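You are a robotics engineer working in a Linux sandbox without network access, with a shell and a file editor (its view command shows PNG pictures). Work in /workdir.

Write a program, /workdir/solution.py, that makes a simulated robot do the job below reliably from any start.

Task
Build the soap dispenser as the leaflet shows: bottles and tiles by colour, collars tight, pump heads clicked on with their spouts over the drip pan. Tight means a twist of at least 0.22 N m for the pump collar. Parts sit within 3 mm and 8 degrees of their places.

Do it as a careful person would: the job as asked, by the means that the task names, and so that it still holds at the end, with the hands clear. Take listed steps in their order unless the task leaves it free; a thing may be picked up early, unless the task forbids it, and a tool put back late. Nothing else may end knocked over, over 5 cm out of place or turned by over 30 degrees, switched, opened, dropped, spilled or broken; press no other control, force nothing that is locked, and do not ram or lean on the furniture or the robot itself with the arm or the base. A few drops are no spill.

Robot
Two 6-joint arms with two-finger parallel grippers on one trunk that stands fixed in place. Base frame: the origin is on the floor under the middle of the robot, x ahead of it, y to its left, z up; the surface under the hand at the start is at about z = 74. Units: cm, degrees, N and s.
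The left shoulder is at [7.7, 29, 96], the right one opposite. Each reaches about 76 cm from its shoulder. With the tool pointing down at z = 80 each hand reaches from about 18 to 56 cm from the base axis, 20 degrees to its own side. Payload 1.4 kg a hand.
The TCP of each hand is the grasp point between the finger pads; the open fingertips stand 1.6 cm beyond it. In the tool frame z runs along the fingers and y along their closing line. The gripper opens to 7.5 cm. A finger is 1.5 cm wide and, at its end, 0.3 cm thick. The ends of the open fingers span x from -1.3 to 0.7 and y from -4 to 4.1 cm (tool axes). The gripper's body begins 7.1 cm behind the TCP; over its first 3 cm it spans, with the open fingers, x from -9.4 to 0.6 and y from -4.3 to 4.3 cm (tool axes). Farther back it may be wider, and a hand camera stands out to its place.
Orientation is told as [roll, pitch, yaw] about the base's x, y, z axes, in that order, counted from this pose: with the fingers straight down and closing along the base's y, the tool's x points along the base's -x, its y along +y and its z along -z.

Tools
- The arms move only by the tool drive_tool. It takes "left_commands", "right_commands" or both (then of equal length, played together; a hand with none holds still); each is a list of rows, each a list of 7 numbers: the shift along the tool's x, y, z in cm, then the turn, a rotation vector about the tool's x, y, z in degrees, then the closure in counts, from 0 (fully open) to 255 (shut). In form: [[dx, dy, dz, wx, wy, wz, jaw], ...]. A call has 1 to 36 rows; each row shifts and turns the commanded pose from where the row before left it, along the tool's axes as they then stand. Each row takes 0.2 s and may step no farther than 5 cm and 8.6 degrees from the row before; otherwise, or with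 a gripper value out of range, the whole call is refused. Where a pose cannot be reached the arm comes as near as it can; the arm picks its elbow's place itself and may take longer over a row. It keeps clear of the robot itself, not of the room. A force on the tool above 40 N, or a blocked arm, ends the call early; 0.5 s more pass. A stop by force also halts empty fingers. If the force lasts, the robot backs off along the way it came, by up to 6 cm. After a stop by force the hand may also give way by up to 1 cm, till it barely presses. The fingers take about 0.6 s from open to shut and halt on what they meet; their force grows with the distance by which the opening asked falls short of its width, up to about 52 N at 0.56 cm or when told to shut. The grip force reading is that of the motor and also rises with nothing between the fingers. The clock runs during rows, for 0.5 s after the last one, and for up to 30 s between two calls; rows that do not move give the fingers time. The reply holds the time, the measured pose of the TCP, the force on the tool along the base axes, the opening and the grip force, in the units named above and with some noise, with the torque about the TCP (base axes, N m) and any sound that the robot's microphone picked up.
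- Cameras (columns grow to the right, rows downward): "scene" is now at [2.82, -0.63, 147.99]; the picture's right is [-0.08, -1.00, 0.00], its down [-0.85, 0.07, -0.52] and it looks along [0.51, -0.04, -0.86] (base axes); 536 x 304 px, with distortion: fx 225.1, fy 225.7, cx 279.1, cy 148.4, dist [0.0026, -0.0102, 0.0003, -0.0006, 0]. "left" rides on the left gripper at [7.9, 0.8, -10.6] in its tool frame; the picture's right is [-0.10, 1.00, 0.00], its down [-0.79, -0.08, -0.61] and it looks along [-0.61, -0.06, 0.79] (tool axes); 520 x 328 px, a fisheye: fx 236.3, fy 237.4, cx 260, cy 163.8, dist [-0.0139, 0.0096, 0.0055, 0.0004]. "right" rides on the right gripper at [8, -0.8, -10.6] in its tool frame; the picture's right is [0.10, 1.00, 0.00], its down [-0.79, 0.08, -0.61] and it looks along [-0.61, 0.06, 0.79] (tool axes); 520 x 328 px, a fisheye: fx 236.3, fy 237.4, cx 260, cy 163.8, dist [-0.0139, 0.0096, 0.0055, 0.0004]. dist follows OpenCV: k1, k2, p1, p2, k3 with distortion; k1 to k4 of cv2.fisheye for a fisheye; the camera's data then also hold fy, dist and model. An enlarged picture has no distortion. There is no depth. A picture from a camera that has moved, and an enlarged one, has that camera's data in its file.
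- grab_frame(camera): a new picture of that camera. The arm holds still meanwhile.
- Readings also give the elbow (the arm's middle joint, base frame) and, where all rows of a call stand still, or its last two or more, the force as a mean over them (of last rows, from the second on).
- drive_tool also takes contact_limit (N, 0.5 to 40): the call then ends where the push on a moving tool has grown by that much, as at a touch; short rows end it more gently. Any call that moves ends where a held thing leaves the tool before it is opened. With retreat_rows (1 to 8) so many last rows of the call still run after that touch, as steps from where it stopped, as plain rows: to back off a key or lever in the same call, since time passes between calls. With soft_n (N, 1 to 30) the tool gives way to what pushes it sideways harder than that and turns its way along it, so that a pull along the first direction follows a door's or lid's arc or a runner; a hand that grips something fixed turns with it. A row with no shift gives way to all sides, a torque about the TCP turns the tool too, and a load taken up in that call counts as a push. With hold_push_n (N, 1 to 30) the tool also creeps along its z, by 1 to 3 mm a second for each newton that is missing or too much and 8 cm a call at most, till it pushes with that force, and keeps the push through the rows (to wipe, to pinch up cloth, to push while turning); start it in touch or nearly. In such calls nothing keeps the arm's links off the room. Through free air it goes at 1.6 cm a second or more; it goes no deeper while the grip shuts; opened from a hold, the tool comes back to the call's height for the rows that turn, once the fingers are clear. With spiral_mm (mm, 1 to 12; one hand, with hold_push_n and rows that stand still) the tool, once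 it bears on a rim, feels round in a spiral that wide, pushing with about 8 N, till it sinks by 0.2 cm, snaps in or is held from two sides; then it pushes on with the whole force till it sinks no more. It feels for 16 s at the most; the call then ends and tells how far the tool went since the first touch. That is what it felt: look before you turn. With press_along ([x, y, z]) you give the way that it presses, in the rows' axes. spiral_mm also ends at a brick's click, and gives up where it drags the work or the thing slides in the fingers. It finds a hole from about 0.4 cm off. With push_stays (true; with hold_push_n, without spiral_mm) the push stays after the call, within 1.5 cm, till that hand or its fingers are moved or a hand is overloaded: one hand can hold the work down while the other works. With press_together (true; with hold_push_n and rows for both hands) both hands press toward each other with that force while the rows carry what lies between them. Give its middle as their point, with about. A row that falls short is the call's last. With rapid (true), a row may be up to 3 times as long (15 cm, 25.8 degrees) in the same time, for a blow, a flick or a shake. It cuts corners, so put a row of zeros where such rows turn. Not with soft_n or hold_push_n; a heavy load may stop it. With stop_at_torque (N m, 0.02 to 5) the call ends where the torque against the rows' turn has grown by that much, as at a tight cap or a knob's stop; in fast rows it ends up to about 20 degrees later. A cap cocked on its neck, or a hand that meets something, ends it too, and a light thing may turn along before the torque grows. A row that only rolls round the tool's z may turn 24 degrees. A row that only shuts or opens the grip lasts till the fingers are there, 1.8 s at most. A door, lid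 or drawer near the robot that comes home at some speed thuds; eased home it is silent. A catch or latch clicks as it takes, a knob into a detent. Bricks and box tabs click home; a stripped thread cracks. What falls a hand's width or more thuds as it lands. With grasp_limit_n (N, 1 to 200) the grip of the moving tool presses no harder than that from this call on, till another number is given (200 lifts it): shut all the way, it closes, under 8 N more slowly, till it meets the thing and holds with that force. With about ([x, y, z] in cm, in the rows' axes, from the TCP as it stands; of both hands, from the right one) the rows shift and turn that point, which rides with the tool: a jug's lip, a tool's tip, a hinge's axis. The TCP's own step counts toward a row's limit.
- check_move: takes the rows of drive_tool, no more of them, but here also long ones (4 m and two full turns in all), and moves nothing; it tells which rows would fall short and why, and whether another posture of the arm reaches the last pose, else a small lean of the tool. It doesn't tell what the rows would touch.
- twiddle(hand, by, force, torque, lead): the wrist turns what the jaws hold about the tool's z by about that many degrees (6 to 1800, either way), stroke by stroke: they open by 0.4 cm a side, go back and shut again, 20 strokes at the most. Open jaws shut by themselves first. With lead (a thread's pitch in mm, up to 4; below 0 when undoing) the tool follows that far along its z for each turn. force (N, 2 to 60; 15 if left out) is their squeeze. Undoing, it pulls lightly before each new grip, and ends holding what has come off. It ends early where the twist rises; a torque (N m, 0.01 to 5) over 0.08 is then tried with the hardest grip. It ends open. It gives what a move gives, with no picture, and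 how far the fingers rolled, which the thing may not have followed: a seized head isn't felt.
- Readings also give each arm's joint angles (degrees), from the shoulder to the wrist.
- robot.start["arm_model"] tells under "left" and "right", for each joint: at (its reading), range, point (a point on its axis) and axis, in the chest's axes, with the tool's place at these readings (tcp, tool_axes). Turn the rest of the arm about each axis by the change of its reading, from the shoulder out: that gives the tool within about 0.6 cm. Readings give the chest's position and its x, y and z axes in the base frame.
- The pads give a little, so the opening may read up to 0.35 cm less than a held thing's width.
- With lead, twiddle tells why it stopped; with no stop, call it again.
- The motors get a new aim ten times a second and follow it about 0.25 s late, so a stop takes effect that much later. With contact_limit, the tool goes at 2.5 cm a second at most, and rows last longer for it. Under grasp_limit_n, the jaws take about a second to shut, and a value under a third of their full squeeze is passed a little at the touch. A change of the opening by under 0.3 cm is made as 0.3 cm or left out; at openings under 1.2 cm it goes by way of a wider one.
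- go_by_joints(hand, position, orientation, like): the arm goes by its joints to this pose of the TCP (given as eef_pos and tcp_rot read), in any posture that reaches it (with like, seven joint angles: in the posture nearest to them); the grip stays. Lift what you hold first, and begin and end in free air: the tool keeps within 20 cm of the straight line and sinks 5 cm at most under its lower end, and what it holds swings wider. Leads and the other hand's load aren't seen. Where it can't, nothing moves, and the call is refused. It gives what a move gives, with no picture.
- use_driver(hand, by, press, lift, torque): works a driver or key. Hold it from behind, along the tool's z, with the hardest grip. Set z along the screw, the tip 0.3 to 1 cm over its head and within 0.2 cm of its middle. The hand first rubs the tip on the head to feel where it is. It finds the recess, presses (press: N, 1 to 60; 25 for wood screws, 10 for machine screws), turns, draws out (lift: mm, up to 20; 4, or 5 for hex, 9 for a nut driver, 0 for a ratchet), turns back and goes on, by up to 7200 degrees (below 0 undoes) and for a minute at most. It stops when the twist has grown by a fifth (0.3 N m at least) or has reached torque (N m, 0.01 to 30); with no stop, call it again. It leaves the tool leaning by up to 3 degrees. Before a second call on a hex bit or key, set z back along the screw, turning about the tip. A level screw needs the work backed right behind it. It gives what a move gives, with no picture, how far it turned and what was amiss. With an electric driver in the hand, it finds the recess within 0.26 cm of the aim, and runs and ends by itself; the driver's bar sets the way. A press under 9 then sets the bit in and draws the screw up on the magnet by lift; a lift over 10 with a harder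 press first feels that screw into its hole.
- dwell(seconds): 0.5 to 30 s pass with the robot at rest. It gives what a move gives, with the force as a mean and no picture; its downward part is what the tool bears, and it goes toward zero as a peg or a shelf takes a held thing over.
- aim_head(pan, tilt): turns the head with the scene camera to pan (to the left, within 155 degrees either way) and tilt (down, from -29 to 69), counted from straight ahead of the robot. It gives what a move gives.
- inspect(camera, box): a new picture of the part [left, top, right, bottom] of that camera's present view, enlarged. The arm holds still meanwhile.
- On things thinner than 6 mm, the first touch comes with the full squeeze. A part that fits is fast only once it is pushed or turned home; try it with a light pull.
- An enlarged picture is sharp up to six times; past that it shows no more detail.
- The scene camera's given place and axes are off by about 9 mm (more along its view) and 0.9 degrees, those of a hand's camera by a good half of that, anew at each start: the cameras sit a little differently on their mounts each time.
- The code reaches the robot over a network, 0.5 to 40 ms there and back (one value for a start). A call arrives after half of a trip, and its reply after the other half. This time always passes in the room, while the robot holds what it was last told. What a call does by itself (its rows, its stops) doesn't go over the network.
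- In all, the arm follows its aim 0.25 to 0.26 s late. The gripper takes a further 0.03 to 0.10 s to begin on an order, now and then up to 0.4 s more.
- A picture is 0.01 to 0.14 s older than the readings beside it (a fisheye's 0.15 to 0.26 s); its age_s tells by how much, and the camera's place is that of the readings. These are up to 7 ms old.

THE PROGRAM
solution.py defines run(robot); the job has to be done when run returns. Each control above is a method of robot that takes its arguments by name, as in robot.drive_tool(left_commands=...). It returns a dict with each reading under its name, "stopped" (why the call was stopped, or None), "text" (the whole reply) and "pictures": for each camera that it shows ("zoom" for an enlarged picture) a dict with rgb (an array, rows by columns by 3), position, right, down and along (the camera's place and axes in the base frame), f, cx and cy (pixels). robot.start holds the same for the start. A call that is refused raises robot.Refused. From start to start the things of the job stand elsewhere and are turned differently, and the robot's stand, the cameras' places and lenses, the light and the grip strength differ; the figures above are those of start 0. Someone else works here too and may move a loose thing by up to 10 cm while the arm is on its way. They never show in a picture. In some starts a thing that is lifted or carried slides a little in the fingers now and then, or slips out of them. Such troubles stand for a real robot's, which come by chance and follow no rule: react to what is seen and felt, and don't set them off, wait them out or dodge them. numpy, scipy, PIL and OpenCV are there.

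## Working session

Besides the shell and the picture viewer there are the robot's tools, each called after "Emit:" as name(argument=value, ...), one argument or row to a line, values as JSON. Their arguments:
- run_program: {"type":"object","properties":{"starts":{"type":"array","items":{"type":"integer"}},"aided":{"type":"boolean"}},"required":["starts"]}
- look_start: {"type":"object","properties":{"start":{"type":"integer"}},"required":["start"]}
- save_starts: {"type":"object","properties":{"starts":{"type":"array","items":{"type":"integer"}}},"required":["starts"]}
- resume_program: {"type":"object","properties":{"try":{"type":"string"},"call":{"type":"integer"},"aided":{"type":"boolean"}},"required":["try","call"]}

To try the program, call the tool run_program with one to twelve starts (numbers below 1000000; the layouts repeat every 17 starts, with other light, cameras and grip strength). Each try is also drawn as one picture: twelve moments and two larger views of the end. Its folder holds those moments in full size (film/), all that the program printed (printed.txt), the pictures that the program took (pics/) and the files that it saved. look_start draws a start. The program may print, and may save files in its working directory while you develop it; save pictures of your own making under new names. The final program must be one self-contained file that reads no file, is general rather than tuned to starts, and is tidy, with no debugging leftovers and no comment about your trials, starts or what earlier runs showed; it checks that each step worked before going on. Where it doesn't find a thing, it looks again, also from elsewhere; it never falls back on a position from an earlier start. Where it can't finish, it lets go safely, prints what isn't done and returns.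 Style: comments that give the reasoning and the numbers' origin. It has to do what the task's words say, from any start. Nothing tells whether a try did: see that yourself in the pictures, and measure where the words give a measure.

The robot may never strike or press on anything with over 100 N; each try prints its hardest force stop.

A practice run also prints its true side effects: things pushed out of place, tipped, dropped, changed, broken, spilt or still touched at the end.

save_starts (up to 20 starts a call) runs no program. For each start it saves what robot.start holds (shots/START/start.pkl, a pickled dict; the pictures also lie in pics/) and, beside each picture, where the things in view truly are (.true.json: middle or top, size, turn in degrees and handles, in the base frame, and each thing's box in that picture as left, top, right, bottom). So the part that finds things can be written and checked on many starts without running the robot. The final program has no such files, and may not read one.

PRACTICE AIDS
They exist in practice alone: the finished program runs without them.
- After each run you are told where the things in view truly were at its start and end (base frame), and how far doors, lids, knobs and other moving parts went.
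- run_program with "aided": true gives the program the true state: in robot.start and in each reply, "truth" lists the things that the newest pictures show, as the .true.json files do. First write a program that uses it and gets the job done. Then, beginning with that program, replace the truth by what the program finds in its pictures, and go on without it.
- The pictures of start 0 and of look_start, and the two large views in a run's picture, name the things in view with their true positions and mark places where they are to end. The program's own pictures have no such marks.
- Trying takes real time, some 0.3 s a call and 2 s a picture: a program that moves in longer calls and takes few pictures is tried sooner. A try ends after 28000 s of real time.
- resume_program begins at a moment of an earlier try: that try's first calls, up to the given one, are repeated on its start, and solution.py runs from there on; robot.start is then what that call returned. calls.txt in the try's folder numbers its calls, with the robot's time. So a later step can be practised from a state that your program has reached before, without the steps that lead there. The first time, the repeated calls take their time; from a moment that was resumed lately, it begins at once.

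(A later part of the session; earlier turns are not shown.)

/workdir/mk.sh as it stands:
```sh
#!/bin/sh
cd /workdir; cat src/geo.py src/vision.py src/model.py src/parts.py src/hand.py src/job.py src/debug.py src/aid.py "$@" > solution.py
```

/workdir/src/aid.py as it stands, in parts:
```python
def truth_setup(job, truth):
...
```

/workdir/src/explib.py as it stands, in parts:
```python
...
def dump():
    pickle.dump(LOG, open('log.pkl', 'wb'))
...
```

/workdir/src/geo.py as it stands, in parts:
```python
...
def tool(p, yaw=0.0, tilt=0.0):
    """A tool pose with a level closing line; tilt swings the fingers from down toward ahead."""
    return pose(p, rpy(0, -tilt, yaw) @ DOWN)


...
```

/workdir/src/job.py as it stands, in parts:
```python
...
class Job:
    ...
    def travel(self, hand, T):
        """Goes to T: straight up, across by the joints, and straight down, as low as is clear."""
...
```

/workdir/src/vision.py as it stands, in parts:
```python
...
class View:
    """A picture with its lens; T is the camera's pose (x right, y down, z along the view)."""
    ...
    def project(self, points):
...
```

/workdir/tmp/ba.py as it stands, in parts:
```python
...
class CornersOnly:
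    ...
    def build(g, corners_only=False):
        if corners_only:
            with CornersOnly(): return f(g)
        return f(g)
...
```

```bash
cd /workdir && cat src/job.py src/debug.py src/aid.py
```

```text
# ----------------------------------------------------------------------------
# Planning and moving
# ----------------------------------------------------------------------------

class Plan:
    """A hand, its pose in the part's frame, the part's width there, and the part's pose at the end."""

    def __init__(self, hand, grasp, width, goal, cost):
        self.hand, self.grasp, self.width, self.goal, self.cost = hand, grasp, width, goal, cost


def tilt_of(T):
    return np.degrees(np.arccos(np.clip(-T[..., 2, 2], -1, 1)))


class Job:
    def __init__(self, robot):
        self.robot = robot
        self.hands = [Hand(robot, 'left'), Hand(robot, 'right')]
        self.kit = None
        self.scenery, self.parts = [], []

    def bodies(self, but=None):
        return self.scenery + [p.body for p in self.parts if p is not but]

    def obstacles(self, but=None):
        return self.bodies(but) + [(PLATE, np.eye(4)), (LEAFLET, self.kit)]

    def rate(self, hand, poses, widths, rise, bodies):
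        """A cost for working at each of the tool poses and coming down to it from rise higher up
        (inf where the arm cannot, or the hand would touch something)."""
        cost = np.full(len(poses), np.inf)
        fit = np.nonzero(tilt_of(poses) < 62)[0]
        room = np.full(len(poses), np.inf)
        for height in (0, rise):
            if len(fit):
                room[fit] = np.minimum(room[fit], hand.solve(up(height) @ poses[fit])[1])
                fit = fit[room[fit] > 1.5]
        for width in np.unique(widths[fit]):
            some = fit[widths[fit] == width]
            points = hand.points(width) @ poses[some, :3, :3].swapaxes(1, 2) + poses[some, None, :3, 3]
            gap = np.min([clearance(points + (0, 0, height), bodies, 1.0) for height in (0, 1.5, 4)], 0)
            cost[some] = np.where(gap > 0.05, 4 * (1 - gap) ** 2 + np.maximum(16 - room[some], 0) ** 2 / 50, np.inf)
        return cost

    def plan(self, part, goals, rise, hands=None, grasps=None):
        """The best way for one hand to take the part to one of the goals, or None."""
        if grasps is None:
            grasps = [(tool(point, yaw, tilt) @ pose(-PAD), width, cost)
                      for point, yaw, width, cost in part.kind.grips for tilt in (-45, -30, -15, 0, 10, 20, 28, 35, 42, 48, 54)]
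        G, widths, reluctance = (np.array(column) for column in zip(*grasps))
        goals, best = np.array(goals), None
        for hand in hands or self.hands:
            taking = reluctance + 0.3 * (tilt_of(part.T @ G) / 30) ** 2 + self.rate(
                hand, part.T @ G, np.minimum(widths + 1.6, FULL_OPENING), part.kind.draw + 3, self.obstacles())
            g, k = (a.ravel() for a in np.meshgrid(np.argsort(taking)[:np.isfinite(taking).sum()], np.arange(len(goals))))
            if not len(g):
                continue
            poses = goals[k] @ G[g]
            cost = taking[g] + (tilt_of(poses) / 30) ** 2 + self.rate(
                hand, poses, widths[g] + 0.6, rise + 1, self.obstacles(part))
            n = cost.argmin()
            if np.isfinite(cost[n]) and (best is None or cost[n] < best.cost):
                best = Plan(hand, G[g[n]], widths[g[n]], goals[k[n]], cost[n])
        return best

    def travel(self, hand, T):
        """Goes to T: straight up, across by the joints, and straight down, as low as is clear."""
        start, goal = hand.aimed, hand.solve(T)[0]
        ends = hand.poses(np.array([start, goal]))
        points = hand.points(hand.width)
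        if hand.held:
            points = np.vstack([points, *(apply(hand.hold, s.points[::6]) for s in hand.held.solids)])
        bodies, routes = self.obstacles(hand.held), []
        for rise in (0, 2, 5, 8, 12, 16, 21):
            legs = []
            for q, end in zip((start, goal), ends):
                height = ends[:, 2, 3].max() + rise - end[2, 3] if rise else 0
                count = math.ceil(height / 1.5)
                legs.append([q])
                for k in range(1, count + 1):
                    higher, room = hand.solve(up(height * k / count) @ end, legs[-1][-1])
                    if room < 0:  # out of reach as it stands: raise the shoulder and let the tool tip up
                        higher = legs[-1][-1] - [0, 1.6, 0, 0, 0, 0]
                    legs[-1].append(higher)
            count = math.ceil(np.abs(legs[0][-1] - legs[1][-1]).max() / 2) + 1
            path = np.array([*legs[0][:-1], *np.linspace(legs[0][-1], legs[1][-1], count + 1), *legs[1][-2::-1]])
            poses = hand.poses(path)
            gap = clearance(points @ poses[:, :3, :3].swapaxes(1, 2) + poses[:, None, :3, 3], bodies, 2.5)
            # Near its ends the way can be no freer than they are.
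            away = np.linalg.norm(poses[:, None, :2, 3] - ends[:, :2, 3], axis=2) + 0.1 * np.abs(path[:, None, 5] - path[[0, -1], 5])
            wanted = np.minimum((gap[[0, -1]] - 0.3 + 0.4 * away).min(1), 2.4)
            routes.append(((gap - wanted).min(), path, poses))
            if routes[-1][0] >= 0:
                break
        lack, path, poses = max(routes, key=lambda route: route[0])
        note('travel', hand.name, T[:3, 3], 'rise', rise, 'lack', lack)  #DBG
        # Rows of up to 3.5 cm or 7 degrees (17 cm a second), shorter at both ends.
        steps = np.maximum(*(np.linalg.norm(part, axis=1) / most for part, most in
                             zip(np.split(untwist(inv(poses[:-1]) @ poses[1:]), 2, axis=1), (3.5, 7))))
        along = np.r_[0, np.cumsum(steps + 1e-6)]
        count = math.ceil(along[-1]) + 2
        pace = np.minimum(np.minimum(np.arange(count) + 1, count - np.arange(count)) / 3, 1)
        marks = np.cumsum(pace) * along[-1] / pace.sum()
        if not hand.drive(np.array([np.interp(marks, along, angles) for angles in path.T]).T, still=2, trim=0.2):
            raise Trouble('the arm was stopped on its way: ' + str(hand.reply['stopped']))

    # -- looking with a hand's camera

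    def survey(self, hand, at=None, size=0.0, learn=True):
        """Takes pictures and finds the hand's pose from what stands firm. Gives the views."""
        views = hand.look(at, size)
        if hand.held:
            hand.held.T = hand.pose @ hand.hold
        known = self.scenery + [p.body for p in self.parts if p.built]
        loose = [p.body for p in self.parts if not p.built]
        hand.locate(views, known, loose + hand.bodies(hand.pose), learn)
        return views

    def fit(self, hand, part, views, T, pivot, prior):
        others = self.bodies(part) + hand.bodies(views[0].T @ inv(hand.mount))
        fit = Fit(views, [(part.solids, T)], others, pivot, prior, small=True)
        note('fit', part.name, fit.delta, np.sqrt(np.diag(fit.cov)), 'sup', fit.support, 'score', fit.score, fit.count, fit=fit)  #DBG
        return fit

    def measure(self, hand, part, spreads):
        """Looks for the part within spreads (cm and degrees) of where it is thought to be."""
        middle = apply(part.T, part.middle)
        views = self.survey(hand, middle, part.size)
        fit = self.fit(hand, part, views, part.T, pose(part.T[:3, 3]), spread(spreads) + hand.doubt(part.T[:3, 3]))
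        if fit.support < 0.55 or fit.count < 15:
            return False
        part.T = fit.motion @ part.T
        return True

    def check_hold(self, hand, learn=True):
        """Looks at the held part and what is round it; gives the part's pose in the room.

        One view fixes a small part's turn less well than its pose before the grip did, so that
        pose counts unless the part clearly fits better after a slide between the pads."""
        part = hand.held
        views = self.survey(hand, apply(hand.pose @ hand.hold, part.middle), part.size, learn)
        T = views[0].T @ inv(hand.mount)
        firm, slid = (self.fit(hand, part, views, T @ hand.grip, T @ pose(PAD), spread(s))
                      for s in ([0.07, 0.04, 0.07, 0.4, 0.6, 0.4], [0.5, 0.06, 0.6, 1, 8, 1]))
        if slid.support > 0.6 and slid.score > firm.score + 0.12:
            hand.grip = hand.hold = inv(T) @ slid.motion @ T @ hand.grip
        elif firm.support > 0.5:
            hand.hold = inv(T) @ firm.motion @ T @ hand.grip
        part.T = T @ hand.hold
        return part.T

    # -- taking and placing

    def pick(self, part, plan):
        hand = plan.hand
        hand.jaw = counts(plan.width + 1.6)
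        self.travel(hand, up(5) @ part.T @ plan.grasp)
        if not self.measure(hand, part, [0.6, 0.6, 0.2, 0.4, 0.4, 5]):
            raise Trouble(f'the {part.name} is not where it was')
        for n in range(3):
            hand.approach(up(1.8) @ part.T @ plan.grasp)
            if not self.measure(hand, part, [0.15, 0.15, 0.12, 0.3, 0.3, 1.5]):
                raise Trouble(f'the {part.name} is not where it was')
            miss = apply(hand.pose, PAD) - apply(part.T @ plan.grasp, PAD)
            note('pick miss', miss)  #DBG
            if np.linalg.norm(miss[:2]) < 0.15:
                break
        hand.move(part.T @ plan.grasp, 0.7)
        hand.set_jaws(0, grasp_limit_n=part.kind.squeeze)
        hold = inv(hand.pose) @ part.T
        hold[1, 3] -= apply(hold, apply(plan.grasp, PAD))[1]  # the fingers centre what they take
        hand.held, hand.hold, hand.grip = part, hold, hold
        hand.lift(part.kind.draw + 2)

    def align(self, hand, goal, within=0.06):
        """Brings the held part to goal by sight; gives what it misses by."""
        for n in range(5):
            hand.approach(goal @ inv(hand.hold))
            miss = untwist(pose(-goal[:3, 3]) @ self.check_hold(hand) @ inv(pose(R=goal[:3, :3])))
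            note('align', miss)  #DBG
            reach = np.linalg.norm(miss[:2]) + 0.5 * abs(np.radians(miss[5])) * hand.held.keyed
            if reach < within + 0.015 * n and np.abs(miss[3:5]).max() < 1:
                break
        return miss
import pickle, time
np.set_printoptions(precision=2, suppress=True, linewidth=250)
_N = [0]; _T = [0.0]; _CALLS = [0]
def note(*a, fit=None):
    tag = ''
    if fit is not None and getattr(fit, 'seen', None) and hasattr(fit, 'found') and len(fit.found) == sum(len(e['uv']) for _, e in fit.seen):
        _N[0] += 1; tag = f'[f{_N[0]:03d}]'; ims = []; n0 = 0
        for v, e in fit.seen:
            im = np.zeros((520, v.rgb.shape[1], 3), np.uint8); im[:v.rgb.shape[0]] = v.rgb
            for i, u in enumerate(e['uv']):
                cv2.circle(im, tuple(np.rint(u * 16).astype(int)), 12, (0, 255, 0) if fit.found[n0 + i] else (255, 0, 0), -1, cv2.LINE_AA, 4)
            n0 += len(e['uv']); ims.append(im)
        pickle.dump(fit.args, open(f'f{_N[0]:03d}.pkl', 'wb'))
        cv2.imwrite(f'f{_N[0]:03d}.jpg', np.hstack(ims)[..., ::-1], [1, 88])
    print(f'{_T[0]:.0f}', *[round(float(x), 2) if isinstance(x, (float, np.floating)) else x for x in a], tag, file=open('say.txt', 'a'))
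def trace(h, T, n, options):
    r = h.reply; _T[0] = r['time_s']
    extra = [k for k in r if not k.startswith(('left', 'right', 'chest', 'head')) and k not in ('text', 'pictures', 'stopped', 'time_s', 'truth')]
    note('   >', h.name[0], n, h.pose[:3, 3], 'lag', h.reading[:3, 3] - T[:3, 3], rotvec(h.reading[:3, :3] @ T[:3, :3].T), 'F', h.force, 'M', np.array(r[h.name + '_moment']), 'w', h.width, r[h.name + '_grasp_force'], options or '', r['stopped'] or '', *[(k, r[k]) for k in extra])
class Counted:
    def __init__(s, robot): s._r = robot; s.start = robot.start; s.Refused = robot.Refused
    def __getattr__(s, k):
        f = getattr(s._r, k)
        def g(**kw):
            _CALLS[0] += 1
            return f(**kw)
        return g
def checkpoint(job, tag):
    st = dict(kit=job.kit, parts=[{k: (v.name if k == 'kind' else v) for k, v in p.__dict__.items() if k != 'solids' and not isinstance(v, Part)} for p in job.parts], calls=_CALLS[0],
              hands=[{k: (job.parts.index(v) if k == 'held' and v else v.__dict__ if k == 'chain' else {a: b for a, b in v.items() if a != 'pictures'} if k == 'reply' else v) for k, v in h.__dict__.items() if k not in ('robot', 'sight')} for h in job.hands])
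    pickle.dump(st, open(f'ck{_CALLS[0]}.pkl', 'wb')); note('CHECKPOINT', _CALLS[0], tag)
def restore(robot, st):
    job = Job.__new__(Job); job.robot = robot; job.kit = st['kit']; _CALLS[0] = st['calls']
    kinds = {k.name: k for k in (TILES, PANS, BOTTLES, YOKES, INSERTS, COLLARS, HEADS)}
    job.parts = []
    for d in st['parts']:
        p = Part(kinds[d['kind']], d['colour'], d['T']); p.__dict__.update({k: v for k, v in d.items() if k != 'kind'}); job.parts.append(p)
    job.hands = []
    for d in st['hands']:
        h = Hand.__new__(Hand); h.__dict__.update(d); h.robot = robot; c = Chain.__new__(Chain); c.__dict__.update(d['chain']); h.chain = c; h.__dict__.setdefault('lead', h.slack)
        if d['held'] is not None: h.held = job.parts[d['held']]
        job.hands.append(h)
    K = job.kit
    job.scenery = [(BASE, K), (MAT, K), (RACK, K @ pose((*RACK_AT, 0)))] + [(DOT[c], K @ pose((0, y, BASE_TOP))) for c, y in zip(COLOURS, SOCKET_Y)]
    job.scenery += [(TILE_STAND, K @ pose((-10, y, 0))) for y in (17.4, 25.2, 33)]
    return job

def _registry():
    out = {}
    for k, v in list(globals().items()):
        if k.isupper():
            for kk, vv in ([(k, v)] + [(f'{k}[{a!r}]', b) for a, b in (v.items() if isinstance(v, dict) else enumerate(v) if isinstance(v, list) else ())]):
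                if isinstance(vv, list) and vv and isinstance(vv[0], Solid): out[id(vv)] = kk
    return out
_REG = _registry(); _vi = View.__init__; _fi = Fit.__init__
def _v(s, picture, T=None):
    _vi(s, picture, T); s.meta = {k: v for k, v in picture.items() if k != 'rgb'}; s.call = _CALLS[0]
def _f(s, views, bodies, others, pivot, prior, **kw):
    enc = lambda B: [(_REG[id(a)], T) for a, T in B if id(a) in _REG]
    s.args = dict(views=[(v.call, v.meta, v.T.copy()) for v in views], bodies=enc(bodies), others=enc(others), pivot=pivot, prior=prior, kw=kw)
    _fi(s, views, bodies, others, pivot, prior, **kw)
View.__init__ = _v; Fit.__init__ = _f
def truth_setup(job, truth):
    Y = [t for t in truth if 'yoke' in t['name']][0]['centre']
    K = job.kit = pose((Y[0] + 14.5, Y[1], 74.9))
    job.scenery = [(BASE, K), (MAT, K), (RACK, K @ pose((*RACK_AT, 0)))] + [(DOT[c], K @ pose((0, y, BASE_TOP))) for c, y in zip(COLOURS, SOCKET_Y)]
    job.scenery += [(TILE_STAND, K @ pose((-10, y, 0))) for y in (17.4, 25.2, 33)]
    for t in truth:
        n = t['name']; c = n.split()[0]; x, y, z = t['centre']; R = rot([0, 0, t['yaw'] + 90]); T = pose((x, y, t['foot_top_z'][0]), R)
        if 'bottle' in n: job.parts.append(Part(BOTTLES, c, T))
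        elif 'tile' in n: job.parts.append(Part(TILES, c, T))
        elif 'yoke' in n: job.parts.append(Part(YOKES, None, pose((x, y, 75.8), R)))
        elif 'pan' in n: job.parts.append(Part(PANS, None, T))
        elif 'insert' in n: job.parts.append(Part(INSERTS, None, pose((x, y, 74.9 + RACK_TOP))))
        elif 'collar' in n: job.parts.append(Part(COLLARS, None, T))
        elif 'head' in n: job.parts.append(Part(HEADS, None, T @ pose((2.1, 0, 0))))
def seat_of(job, kind, k):
    y = SOCKET_Y[k]
    return job.kit @ pose({TILES: (SLOT_X, y, BASE_TOP), PANS: (PAN_X, 0, BASE_TOP), BOTTLES: (0, y, BASE_TOP), YOKES: (0, 0, BASE_TOP + SHOULDER),
        INSERTS: (0, y, BASE_TOP + BOTTLE_TOP), COLLARS: (0, y, BASE_TOP + BOTTLE_TOP - 1.4), HEADS: (0, y, BASE_TOP + BOTTLE_TOP + 1.9)}[kind])
def told(job, hand, word):
    r = job.robot.grab_frame(camera=hand.name)
    note('TRUTH', [(t['name'], t['centre'], t['yaw'], t['tilt']) for t in r.get('truth', []) if word in t['name']])
```

```bash
cd /workdir; cat tmp/e8.py tmp/e9.py tmp/e10.py tmp/e11.py; cat tmp/load.py tmp/dbg.py; ls tmp shots shots/0 shots/0/pics
```

```text
def park(job, hand):
    job.travel(hand, tool((27, hand.side * 47, 101), 0, 5))
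def simple(job, p, S):
    kind = p.kind
    checkpoint(job, p.name)
    plan = job.plan(p, [S @ spin(a) for a in kind.turns], kind.entry, hands=[job.hands[kind in (INSERTS, COLLARS, HEADS)]])
    hand = plan.hand
    note('=====', p.name, hand.name, tilt_of(plan.goal @ plan.grasp), plan.cost)
    job.pick(p, plan)
    job.travel(hand, up(kind.entry + 2) @ plan.goal @ inv(hand.hold))
    miss = job.align(hand, up(kind.entry + 0.4) @ plan.goal)
    told(job, hand, kind.name.split()[-1])
    checkpoint(job, 'aligned')
    hand.lift(-(kind.entry + 0.4 + miss[2] + 0.2), 0.4, still=3)
    note('felt', untwist(inv(plan.goal) @ hand.pose @ hand.hold))
    T = job.check_hold(hand, learn=False)
    note('seated', untwist(inv(plan.goal) @ T))
    hand.set_jaws(plan.width + 0.7); hand.held = None
    hand.lift(4); p.T = plan.goal
    job.measure(hand, p, [0.2, 0.2, 0.3, 2, 2, 2]); note('RESULT', p.name, untwist(inv(plan.goal) @ p.T))
    told(job, hand, kind.name.split()[-1])
    p.built = True
def run(robot):
    robot = Counted(robot); job = Job(robot); truth_setup(job, robot.start['truth'])
    for h in job.hands: park(job, h)
    for h in job.hands:
        h.calibrate()
        for yaw, y, t in ((-20, 14, 25), (-60, 6, 10), (10, 8, 35)):
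            job.travel(h, tool(apply(job.kit, (-8, h.side * y, 19)), yaw * h.side, t)); job.survey(h)
        park(job, h)
    for kind in (TILES, PANS, BOTTLES, YOKES, INSERTS):
        ps = [p for p in job.parts if p.kind is kind]
        if kind is INSERTS: park(job, job.hands[0])
        for k, p in enumerate(ps):
            simple(job, p, seat_of(job, kind, COLOURS.index(p.colour) if p.colour else k))
    checkpoint(job, 'end')
def turn(hand, at, angle, drop=0.0, **options):
    start = hand.poses(hand.aimed); n = max(1, math.ceil(abs(angle) / 5))
    poses = np.array([pose((*at, -drop * k / n)) @ spin(angle * k / n) @ pose((*-at, 0)) @ start for k in range(1, n + 1)])
    return hand.drive(hand.solve(poses, np.tile(hand.joints, (n, 1)))[0], **options)
def tell(job, hand, word, near):
    r = job.robot.grab_frame(camera=hand.name)
    note('TRUTH', [{k: v for k, v in t.items() if k not in ('box', 'size')} for t in r.get('truth', []) if np.linalg.norm(np.array(t['centre'][:2]) - near[:2]) < 3])
def run(robot):
    robot = Counted(robot); job = restore(robot, ST); hand = job.hands[1]
    p = [p for p in job.parts if p.kind is COLLARS][1]
    S = job.kit @ pose((0, SOCKET_Y[2], BASE_TOP + BOTTLE_TOP))
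    grasps = [(tool((0, 0, 1.45), yaw, 20) @ pose(-PAD), 3.3, 0) for yaw in ROUND]
    plan = job.plan(p, [S], 4, [hand], grasps)
    job.pick(p, plan)
    yaw = math.degrees(math.atan2(-plan.grasp[0, 1], plan.grasp[1, 1]))
    goal = S @ spin(50 - yaw)
    job.travel(hand, up(5) @ goal @ inv(hand.hold))
    job.align(hand, up(3.4) @ goal); tell(job, hand, 'collar', S[:3, 3])
    checkpoint(job, 'aligned')
    hand.lift(-2.7, 0.4)
    for k in range(9):
        hand.lift(-0.25, 0.25, still=3); z = (inv(S) @ hand.pose @ hand.hold)[:3, 3]; note('collar at', z)
        if (hand.pose - hand.poses(hand.aimed))[2, 3] > 0.35: break
    tell(job, hand, 'collar', S[:3, 3]); note('seen', untwist(inv(goal) @ job.check_hold(hand, learn=False)))
    checkpoint(job, 'down')
    for stroke in range(10):
        at = apply(hand.poses(hand.aimed), PAD)[:2]; done = 0
        for k in range(6):
            turn(hand, at, -15, 0.01, still=2); done += 15
            m = hand.reply['right_moment'][2]
            if abs(m) > 0.55: break
        tell(job, hand, 'collar', S[:3, 3])
        if abs(m) > 0.55: break
        hand.set_jaws(4.1); turn(hand, at, done); hand.set_jaws(0)
        checkpoint(job, f'stroke {stroke}')
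    hand.set_jaws(4.1); hand.lift(5); hand.held = None; p.T = goal
    hand.look(S[:3, 3], 5); tell(job, hand, 'collar', S[:3, 3])
    checkpoint(job, 'end')
def turn(hand, at, angle, drop=0.0, **options):
    start = hand.poses(hand.aimed); n = max(1, math.ceil(abs(angle) / 5))
    poses = np.array([pose((*at, -drop * k / n)) @ spin(angle * k / n) @ pose((*-at, 0)) @ start for k in range(1, n + 1)])
    return hand.drive(hand.solve(poses, np.tile(hand.joints, (n, 1)))[0], **options)
def tell(job, hand, word, near):
    r = job.robot.grab_frame(camera=hand.name)
    note('TRUTH', [{k: v for k, v in t.items() if k not in ('box', 'size')} for t in r.get('truth', []) if np.linalg.norm(np.array(t['centre'][:2]) - near[:2]) < 3])
def run(robot):
    robot = Counted(robot); job = restore(robot, ST); hand = job.hands[1]; p = hand.held
    S = job.kit @ pose((0, SOCKET_Y[2], BASE_TOP + BOTTLE_TOP))
    hand.set_jaws(4.1); hand.lift(0.45); hand.set_jaws(0, grasp_limit_n=50); hand.lift(-0.15)
    for stroke in range(6):
        at = apply(hand.poses(hand.aimed), PAD)[:2]; T0 = hand.pose
        ok = turn(hand, at, -90, 0.07, still=2, stop_at_torque=0.15)
        note(hand.reply['text'][-400:] if not ok else '')
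        tell(job, hand, 'collar', S[:3, 3])
        if not ok: break
        hand.set_jaws(4.1); turn(hand, at, 90, -0.1); hand.set_jaws(0); hand.lift(-0.1)
    checkpoint(job, 'first stop')
    if yaw_of(hand.pose @ inv(T0)) < -40:
        hand.set_jaws(4.1); turn(hand, at, 45); hand.set_jaws(0)
    for k in range(24):
        turn(hand, at, -2.5, 0, still=3)
        if k % 4 == 3: tell(job, hand, 'collar', S[:3, 3])
        if abs(hand.reply['right_moment'][2]) > 1.6: break
def turn(hand, at, angle, drop=0.0, **options):
    start = hand.poses(hand.aimed); n = max(1, math.ceil(abs(angle) / 5))
    poses = np.array([pose((*at, -drop * k / n)) @ spin(angle * k / n) @ pose((*-at, 0)) @ start for k in range(1, n + 1)])
    return hand.drive(hand.solve(poses, np.tile(hand.joints, (n, 1)))[0], **options)
def tell(job, hand, word, near):
    r = job.robot.grab_frame(camera=hand.name)
    note('TRUTH', [{k: v for k, v in t.items() if k not in ('box', 'size')} for t in r.get('truth', []) if np.linalg.norm(np.array(t['centre'][:2]) - near[:2]) < 3])
def run(robot):
    robot = Counted(robot); job = restore(robot, ST); hand = job.hands[1]; p = hand.held
    S = job.kit @ pose((0, SOCKET_Y[2], BASE_TOP + BOTTLE_TOP))
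    at = apply(hand.poses(hand.aimed), PAD)[:2]
    for k in range(8):
        turn(hand, at, -3, 0, still=3)
        if abs(hand.reply['right_moment'][2]) > 0.42: break
    tell(job, hand, 'collar', S[:3, 3])
    turn(hand, at, 2.5, 0, still=2)
    hand.set_jaws(4.3); hand.held = None; hand.lift(5); p.T = up(-1.5) @ S
    job.measure(hand, p, [.1, .1, .3, 1, 1, 1]); note('collar', untwist(inv(S) @ p.T)); p.built = True
    tell(job, hand, 'collar', S[:3, 3])
    p = [p for p in job.parts if p.kind is HEADS][1]
    goal = up(1.9) @ S
    plan = job.plan(p, [goal], 1.5, [hand]); note(tilt_of(goal @ plan.grasp))
    job.pick(p, plan)
    job.travel(hand, up(3.5) @ goal @ inv(hand.hold))
    job.align(hand, up(3.45) @ S); tell(job, hand, 'collar', S[:3, 3])
    checkpoint(job, 'aligned')
    for k in range(24):
        hand.lift(-0.15, 0.15, still=3); z = (inv(S) @ hand.pose @ hand.hold)[:3, 3]; note('head at', z)
        if k % 3 == 2: tell(job, hand, 'collar', S[:3, 3])
        if hand.force[2] > 33: break
    tell(job, hand, 'collar', S[:3, 3]); note('seen', untwist(inv(S) @ job.check_hold(hand, learn=False)))
    for k in range(8):
        hand.lift(0.25, 0.25, still=3); z = (inv(S) @ hand.pose @ hand.hold)[:3, 3]; note('head at', z)
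        if hand.force[2] < -6: break
    tell(job, hand, 'collar', S[:3, 3])
    hand.set_jaws(3.3); hand.held = None; hand.lift(4); p.T = goal
    job.measure(hand, p, [.1, .1, .4, 1, 1, 3]); note('head', untwist(inv(S) @ p.T)); tell(job, hand, 'collar', S[:3, 3])
import os; os.environ['OMP_NUM_THREADS']='1'; os.environ['OPENBLAS_NUM_THREADS']='1'
import json
for f in ('src/geo.py','src/vision.py','src/model.py','src/parts.py','src/hand.py','src/job.py','src/aid.py','tmp/dbg.py','tmp/ba.py'): exec(compile(open(f).read(),f,'exec'))
def note(*a,**k): pass
class FakeRobot:
    def __init__(s,st):
        s.start=pickle.load(open(f'shots/{st}/start.pkl','rb')); tr={}
        for c in('scene','left','right'):
            for t in json.load(open(f'shots/{st}/pics/000_{c}.true.json'))['things']: tr[(t['name'],round(t['centre'][0]),round(t['centre'][1]))]=t
        s.truth=list(tr.values())
import glob
def replay(run,n):
    a=pickle.load(open(f'runs/{run}/f{n:03d}.pkl','rb')); V=[]
    for call,meta,T in a['views']:
        fs=sorted((x for x in glob.glob(f'runs/{run}/pics/*.png') if not os.path.basename(x).startswith('000')),key=lambda x:int(os.path.basename(x).split('_')[0]))
        cs=[int(l.split()[0]) for l in open(f'runs/{run}/calls.txt') if 'grab' in l or 'inspect' in l]
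        f=[fs[len(fs)-len(cs)+cs.index(call)]]
        V.append(View(dict(meta,rgb=cv2.imread(f[0])[...,::-1]),T))
    dec=lambda B:[(eval(k),T) for k,T in B]
    return V,dec(a['bodies']),dec(a['others']),a['pivot'],a['prior']
import pickle, sys
np.set_printoptions(precision=2, suppress=True, linewidth=200)
def draw(fit, k=0, scale=1, pad=None):
    v, e = fit.seen[k]
    n0 = sum(len(x['uv']) for _, x in fit.seen[:k])
    im = cv2.resize(v.rgb, None, fx=scale, fy=scale, interpolation=cv2.INTER_CUBIC)
    for i, u in enumerate(e['uv']):
        c = (0, 255, 0) if fit.found[n0 + i] else (255, 0, 0)
        cv2.circle(im, tuple(np.rint(((u + 0.5) * scale - 0.5) * 16).astype(int)), 14, c, -1, cv2.LINE_AA, 4)
    return im
def sheet(ims, name, cols=3):
    h = max(i.shape[0] for i in ims); w = max(i.shape[1] for i in ims)
    M = np.zeros((h * ((len(ims) + cols - 1) // cols), w * cols, 3), np.uint8)
    for k, i in enumerate(ims): M[k // cols * h:k // cols * h + i.shape[0], k % cols * w:k % cols * w + i.shape[1]] = i
    cv2.imwrite(name, M[..., ::-1])
def readpose(r, h):
    return pose(r[h + '_eef_pos'], rpy(*r[h + '_tcp_rot']) @ DOWN)
def shots(path):
    """groups of pictures taken at one arm pose"""
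    out = []; last = None
    for l in pickle.load(open(path, 'rb')):
        r = l['r']
        if 'left_eef_pos' in r: last = r
        if l['tag'] == 'start': start = r; continue
        for c, p in r.get('pictures', {}).items():
            if c != 'zoom' or not out or np.linalg.norm(p['position'] - out[-1]['pics'][-1]['position']) > 0.5:
                out.append(dict(cam=c if c != 'zoom' else l.get('cam'), r=last, pics=[], start=start))
            out[-1]['pics'].append(p)
    return out
shots:
0
1
10
11
12
13
14
15
16
2
3
4
5
6
7
8
9

shots/0:
pics
start.pkl

shots/0/pics:
000_left.json
000_left.png
000_left.true.json
000_right.json
000_right.png
000_right.true.json
000_scene.json
000_scene.png
000_scene.true.json

tmp:
G0.pkl
G1.pkl
G2-0.5.pkl
G20.pkl
Gf.pkl
a.png
b.png
ba.py
cal5.pkl
cal6.pkl
cal9.pkl
ck.py
dbg.py
e1.py
e10.py
e11.py
e2.py
e3.py
e4.py
e5.py
e6.py
e7.py
e8.py
e9.py
geo_old.py
load.py
o.txt
o1.txt
reach.py
rect.py
s2.sh
shapes.py
sy.sh
t1.py
t10.py
t11.py
t12.py
t13.py
t14.py
t15.py
t16.py
t17.py
t18.py
t19.py
t2.py
t20.py
t3.py
t4.py
t5.py
t6.py
t7.py
t8.py
t9.py
```

View /workdir/start0/pics/000_scene.png

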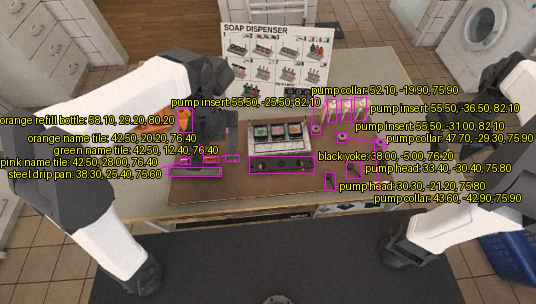

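```bash
cd /workdir
python3 - <<'E'
import pickle,numpy as np,json
np.set_printoptions(precision=1,suppress=True,linewidth=200)
for s in range(17):
    st=pickle.load(open(f'shots/{s}/start.pkl','rb'))
    tr={}
    for c in('scene','left','right'):
        for t in json.load(open(f'shots/{s}/pics/000_{c}.true.json'))['things']: tr[(t['name'],round(t['centre'][0]),round(t['centre'][1]))]=t
    Y=[t for t in tr.values() if 'yoke' in t['name']][0]['centre']
    print(s,st['left_eef_pos'],st['right_eef_pos'],st['head pan, tilt'],Y[:2],[(t['name'][:1],t['centre'],t['yaw'],t['tilt']) for t in tr.values() if 'bottle' in t['name']])
print(st['arm_model']['left']['range'])
print(st.keys()); print({k:v for k,v in st['pictures']['scene'].items() if k!='rgb'})
E
```

```text
0 [31.2, 12.07, 97.15] [25.8, -46.8, 97.07] [-4.8, 58.9] [38.0, -5.0] [('g', [65.4, 21.3, 79.3], -139.0, 0), ('p', [57.0, 15.5, 80.2], 159.0, 0), ('o', [58.1, 29.2, 80.2], -87.0, 0)]
1 [31.09, 12.19, 97.13] [24.95, -47.48, 101.11] [0.5, 50.9] [38.0, -5.0] [('g', [54.0, 20.2, 80.2], -90.0, 0), ('p', [54.0, 12.4, 80.2], -90.0, 0), ('o', [68.6, 22.6, 76.3], 90.0, 90)]
2 [29.51, 15.68, 99.99] [27.88, -44.2, 97.1] [1.1, 62.2] [33.0, 0.0] [('g', [52.0, 28.8, 80.2], -80.0, 0), ('p', [50.1, 16.1, 80.2], -141.0, 0), ('o', [51.5, 36.3, 80.2], 43.0, 0)]
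3 [25.07, 46.97, 102.42] [27.03, -45.36, 100.03] [-2.1, 59.6] [43.0, 0.0] [('g', [59.0, 25.2, 80.2], -90.0, 0), ('p', [55.6, 18.2, 80.2], -16.0, 0), ('o', [69.9, 30.4, 79.3], 47.0, 0)]
4 [26.25, 45.75, 101.7] [25.76, -46.45, 96.94] [-10.8, 52.8] [38.0, -5.0] [('g', [60.2, 23.7, 80.2], -121.0, 0), ('p', [56.1, 13.0, 80.2], 116.0, 0), ('o', [56.7, 31.0, 80.2], -4.0, 0)]
5 [28.61, 17.35, 101.98] [27.16, -44.53, 99.79] [7.8, 59.2] [38.0, 0.0] [('g', [59.3, 26.0, 80.2], -69.0, 0), ('p', [51.7, 17.5, 80.2], -20.0, 0), ('o', [53.3, 36.1, 80.2], 101.0, 0)]
6 [30.22, 14.05, 97.18] [31.06, -12.24, 100.1] [4.3, 58.4] [38.0, 0.0] [('g', [59.6, 25.9, 80.2], -124.0, 0), ('p', [59.5, 16.2, 80.2], 23.0, 0), ('o', [48.8, 32.0, 80.2], -35.0, 0)]
7 [26.59, 45.56, 96.96] [25.42, -46.7, 102.59] [-11.9, 51.3] [43.0, -5.0] [('g', [59.0, 20.2, 80.2], -90.0, 0), ('p', [59.0, 12.4, 80.2], -90.0, 0), ('o', [55.1, 32.5, 80.2], 66.0, 0)]
8 [27.76, 43.54, 96.86] [32.19, -22.76, 97.13] [-7.3, 58.6] [38.0, -10.0] [('g', [49.4, 20.4, 80.2], -103.0, 0), ('p', [50.5, 8.5, 80.2], 116.0, 0), ('o', [64.0, 26.3, 79.7], 129.0, 14)]
9 [35.52, 22.64, 99.38] [28.83, -42.05, 97.0] [21.3, 66.8] [33.0, 5.0] [('g', [43.1, 30.7, 80.2], -98.0, 0), ('p', [44.2, 23.5, 80.2], 37.0, 0), ('o', [52.8, 37.7, 80.2], -55.0, 0)]
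10 [26.59, 6.12, 97.16] [33.02, -21.6, 97.14] [-12.6, 61.8] [28.0, -10.0] [('g', [48.9, 16.4, 80.2], -94.0, 0), ('p', [38.3, 8.3, 80.2], -66.0, 0), ('o', [42.3, 24.5, 80.2], 86.0, 0)]
11 [26.54, 6.76, 97.12] [31.5, -23.95, 99.59] [-7.4, 65.9] [28.0, -10.0] [('g', [43.3, 18.1, 80.2], 11.0, 0), ('p', [44.0, 7.4, 80.2], -90.0, 0), ('o', [39.4, 28.8, 80.2], 155.0, 0)]
12 [26.93, 4.87, 97.14] [32.6, -22.17, 97.14] [-11.0, 63.1] [28.0, -10.0] [('g', [44.0, 15.2, 80.2], -90.0, 0), ('p', [39.0, 8.3, 80.2], -5.0, 0), ('o', [56.5, 15.0, 76.3], 74.0, 90)]
13 [33.25, 21.17, 97.14] [27.42, -44.72, 97.04] [1.5, 57.9] [43.0, 0.0] [('g', [68.9, 27.9, 79.7], 37.0, 16), ('p', [59.0, 17.4, 80.2], -90.0, 0), ('o', [55.1, 32.4, 80.2], -18.0, 0)]
14 [28.9, 16.74, 100.69] [27.42, -44.29, 100.59] [-1.7, 59.6] [38.0, 0.0] [('g', [66.8, 32.0, 76.3], -152.0, 90), ('p', [54.0, 17.4, 80.2], -90.0, 0), ('o', [51.4, 36.1, 80.2], 165.0, 0)]
15 [30.86, 12.69, 97.14] [25.61, -47.03, 101.7] [0.6, 60.2] [38.0, -5.0] [('g', [56.4, 15.4, 80.2], 96.0, 0), ('p', [48.1, 11.6, 80.2], 45.0, 0), ('o', [50.4, 31.8, 80.2], -118.0, 0)]
16 [23.08, 49.55, 97.12] [28.69, -42.77, 97.07] [12.8, 55.7] [43.0, 5.0] [('g', [69.3, 29.4, 79.3], 90.0, 0), ('p', [53.2, 21.9, 80.2], 115.0, 0), ('o', [58.3, 42.9, 80.2], -119.0, 0)]
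[[-148.0, 173.0], [-88.0, 118.0], [0.0, 0.0], [2.0, 175.0], [-88.0, 88.0], [2.0, 178.0], [-118.0, 118.0]]
dict_keys(['stopped', 'text', 'time_s', 'left_eef_pos', 'left_tcp_rot', 'left_contact_force', 'left_moment', 'left_width', 'left_grasp_force', 'left_joint angles', 'left_elbow', 'right_eef_pos', 'right_tcp_rot', 'right_contact_force', 'right_moment', 'right_width', 'right_grasp_force', 'right_joint angles', 'right_elbow', 'chest position', 'chest axes', 'head pan, tilt', 'pictures', 'arm_model'])
{'position': array([  3.1,   1.7, 148.4]), 'right': array([ 0.2, -1. ,  0. ]), 'down': array([-0.8, -0.2, -0.6]), 'along': array([ 0.6,  0.1, -0.8]), 'f': 245.9, 'cx': 279.1, 'cy': 148.4, 'fy': 246.5, 'dist': array([ 0., -0.,  0., -0.,  0.]), 'model': 'radial', 'age_s': 0.026}
```

```bash
cd /workdir && cat > tmp/e12.py <<'E'
def run(robot):
    job = Job(robot); truth_setup(job, robot.start['truth']); data = dict(start=robot.start, head=[], hand=[])
    for h in job.hands: job.travel(h, tool((27, h.side * 47, 101), 0, 5))
    r = robot.aim_head(pan=0, tilt=60); data['aim'] = r
    data['whole'] = robot.grab_frame(camera='scene')
    for top in (62, 137):
        for left in (70, 203, 336):
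            data['head'].append(robot.inspect(camera='scene', box=[left, top, left + 134, top + 76]))
    for h in job.hands:
        job.travel(h, tool((30, h.side * 32, 101), 0, -8))
        data['hand'].append((h.name, h.pose, h.mount, robot.grab_frame(camera=h.name)))
    pickle.dump(data, open('data.pkl', 'wb'))
E
./mk.sh tmp/e12.py
```

```text
(no output)
```

```bash
cd /workdir && cat > tmp/e12.py <<'E'
def run(robot):
    job = Job(robot); truth_setup(job, robot.start['truth']); data = dict(start=robot.start, head=[], hand=[])
    for h in job.hands: job.travel(h, tool((27, h.side * 47, 101), 0, 5))
    r = robot.aim_head(pan=0, tilt=60); data['aim'] = r
    data['whole'] = robot.grab_frame(camera='scene')
    v = View(data['whole']['pictures']['scene'])
    uv = v.project(np.array([(19, 58, 74), (19, -58, 74), (74, 50, 86), (74, -50, 86)]))
    lo, hi = uv.min(0), uv.max(0)
    size = ((hi - lo) / (3, 2) / v.size).max() * v.size
    lo = (lo + hi) / 2 - size * (1.5, 1)
    for j in range(2):
        for i in range(3):
            a = lo + size * (i, j)
            data['head'].append(robot.inspect(camera='scene', box=[*map(float, a - 0.02 * size), *map(float, a + 1.02 * size)]))
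    for h in job.hands:
        job.travel(h, tool((30, h.side * 32, 101), 0, -8))
        data['hand'].append((h.name, h.pose, h.mount, robot.grab_frame(camera=h.name)))
    pickle.dump(data, open('data.pkl', 'wb'))
E
./mk.sh tmp/e12.py
```

```text
(no output)
```

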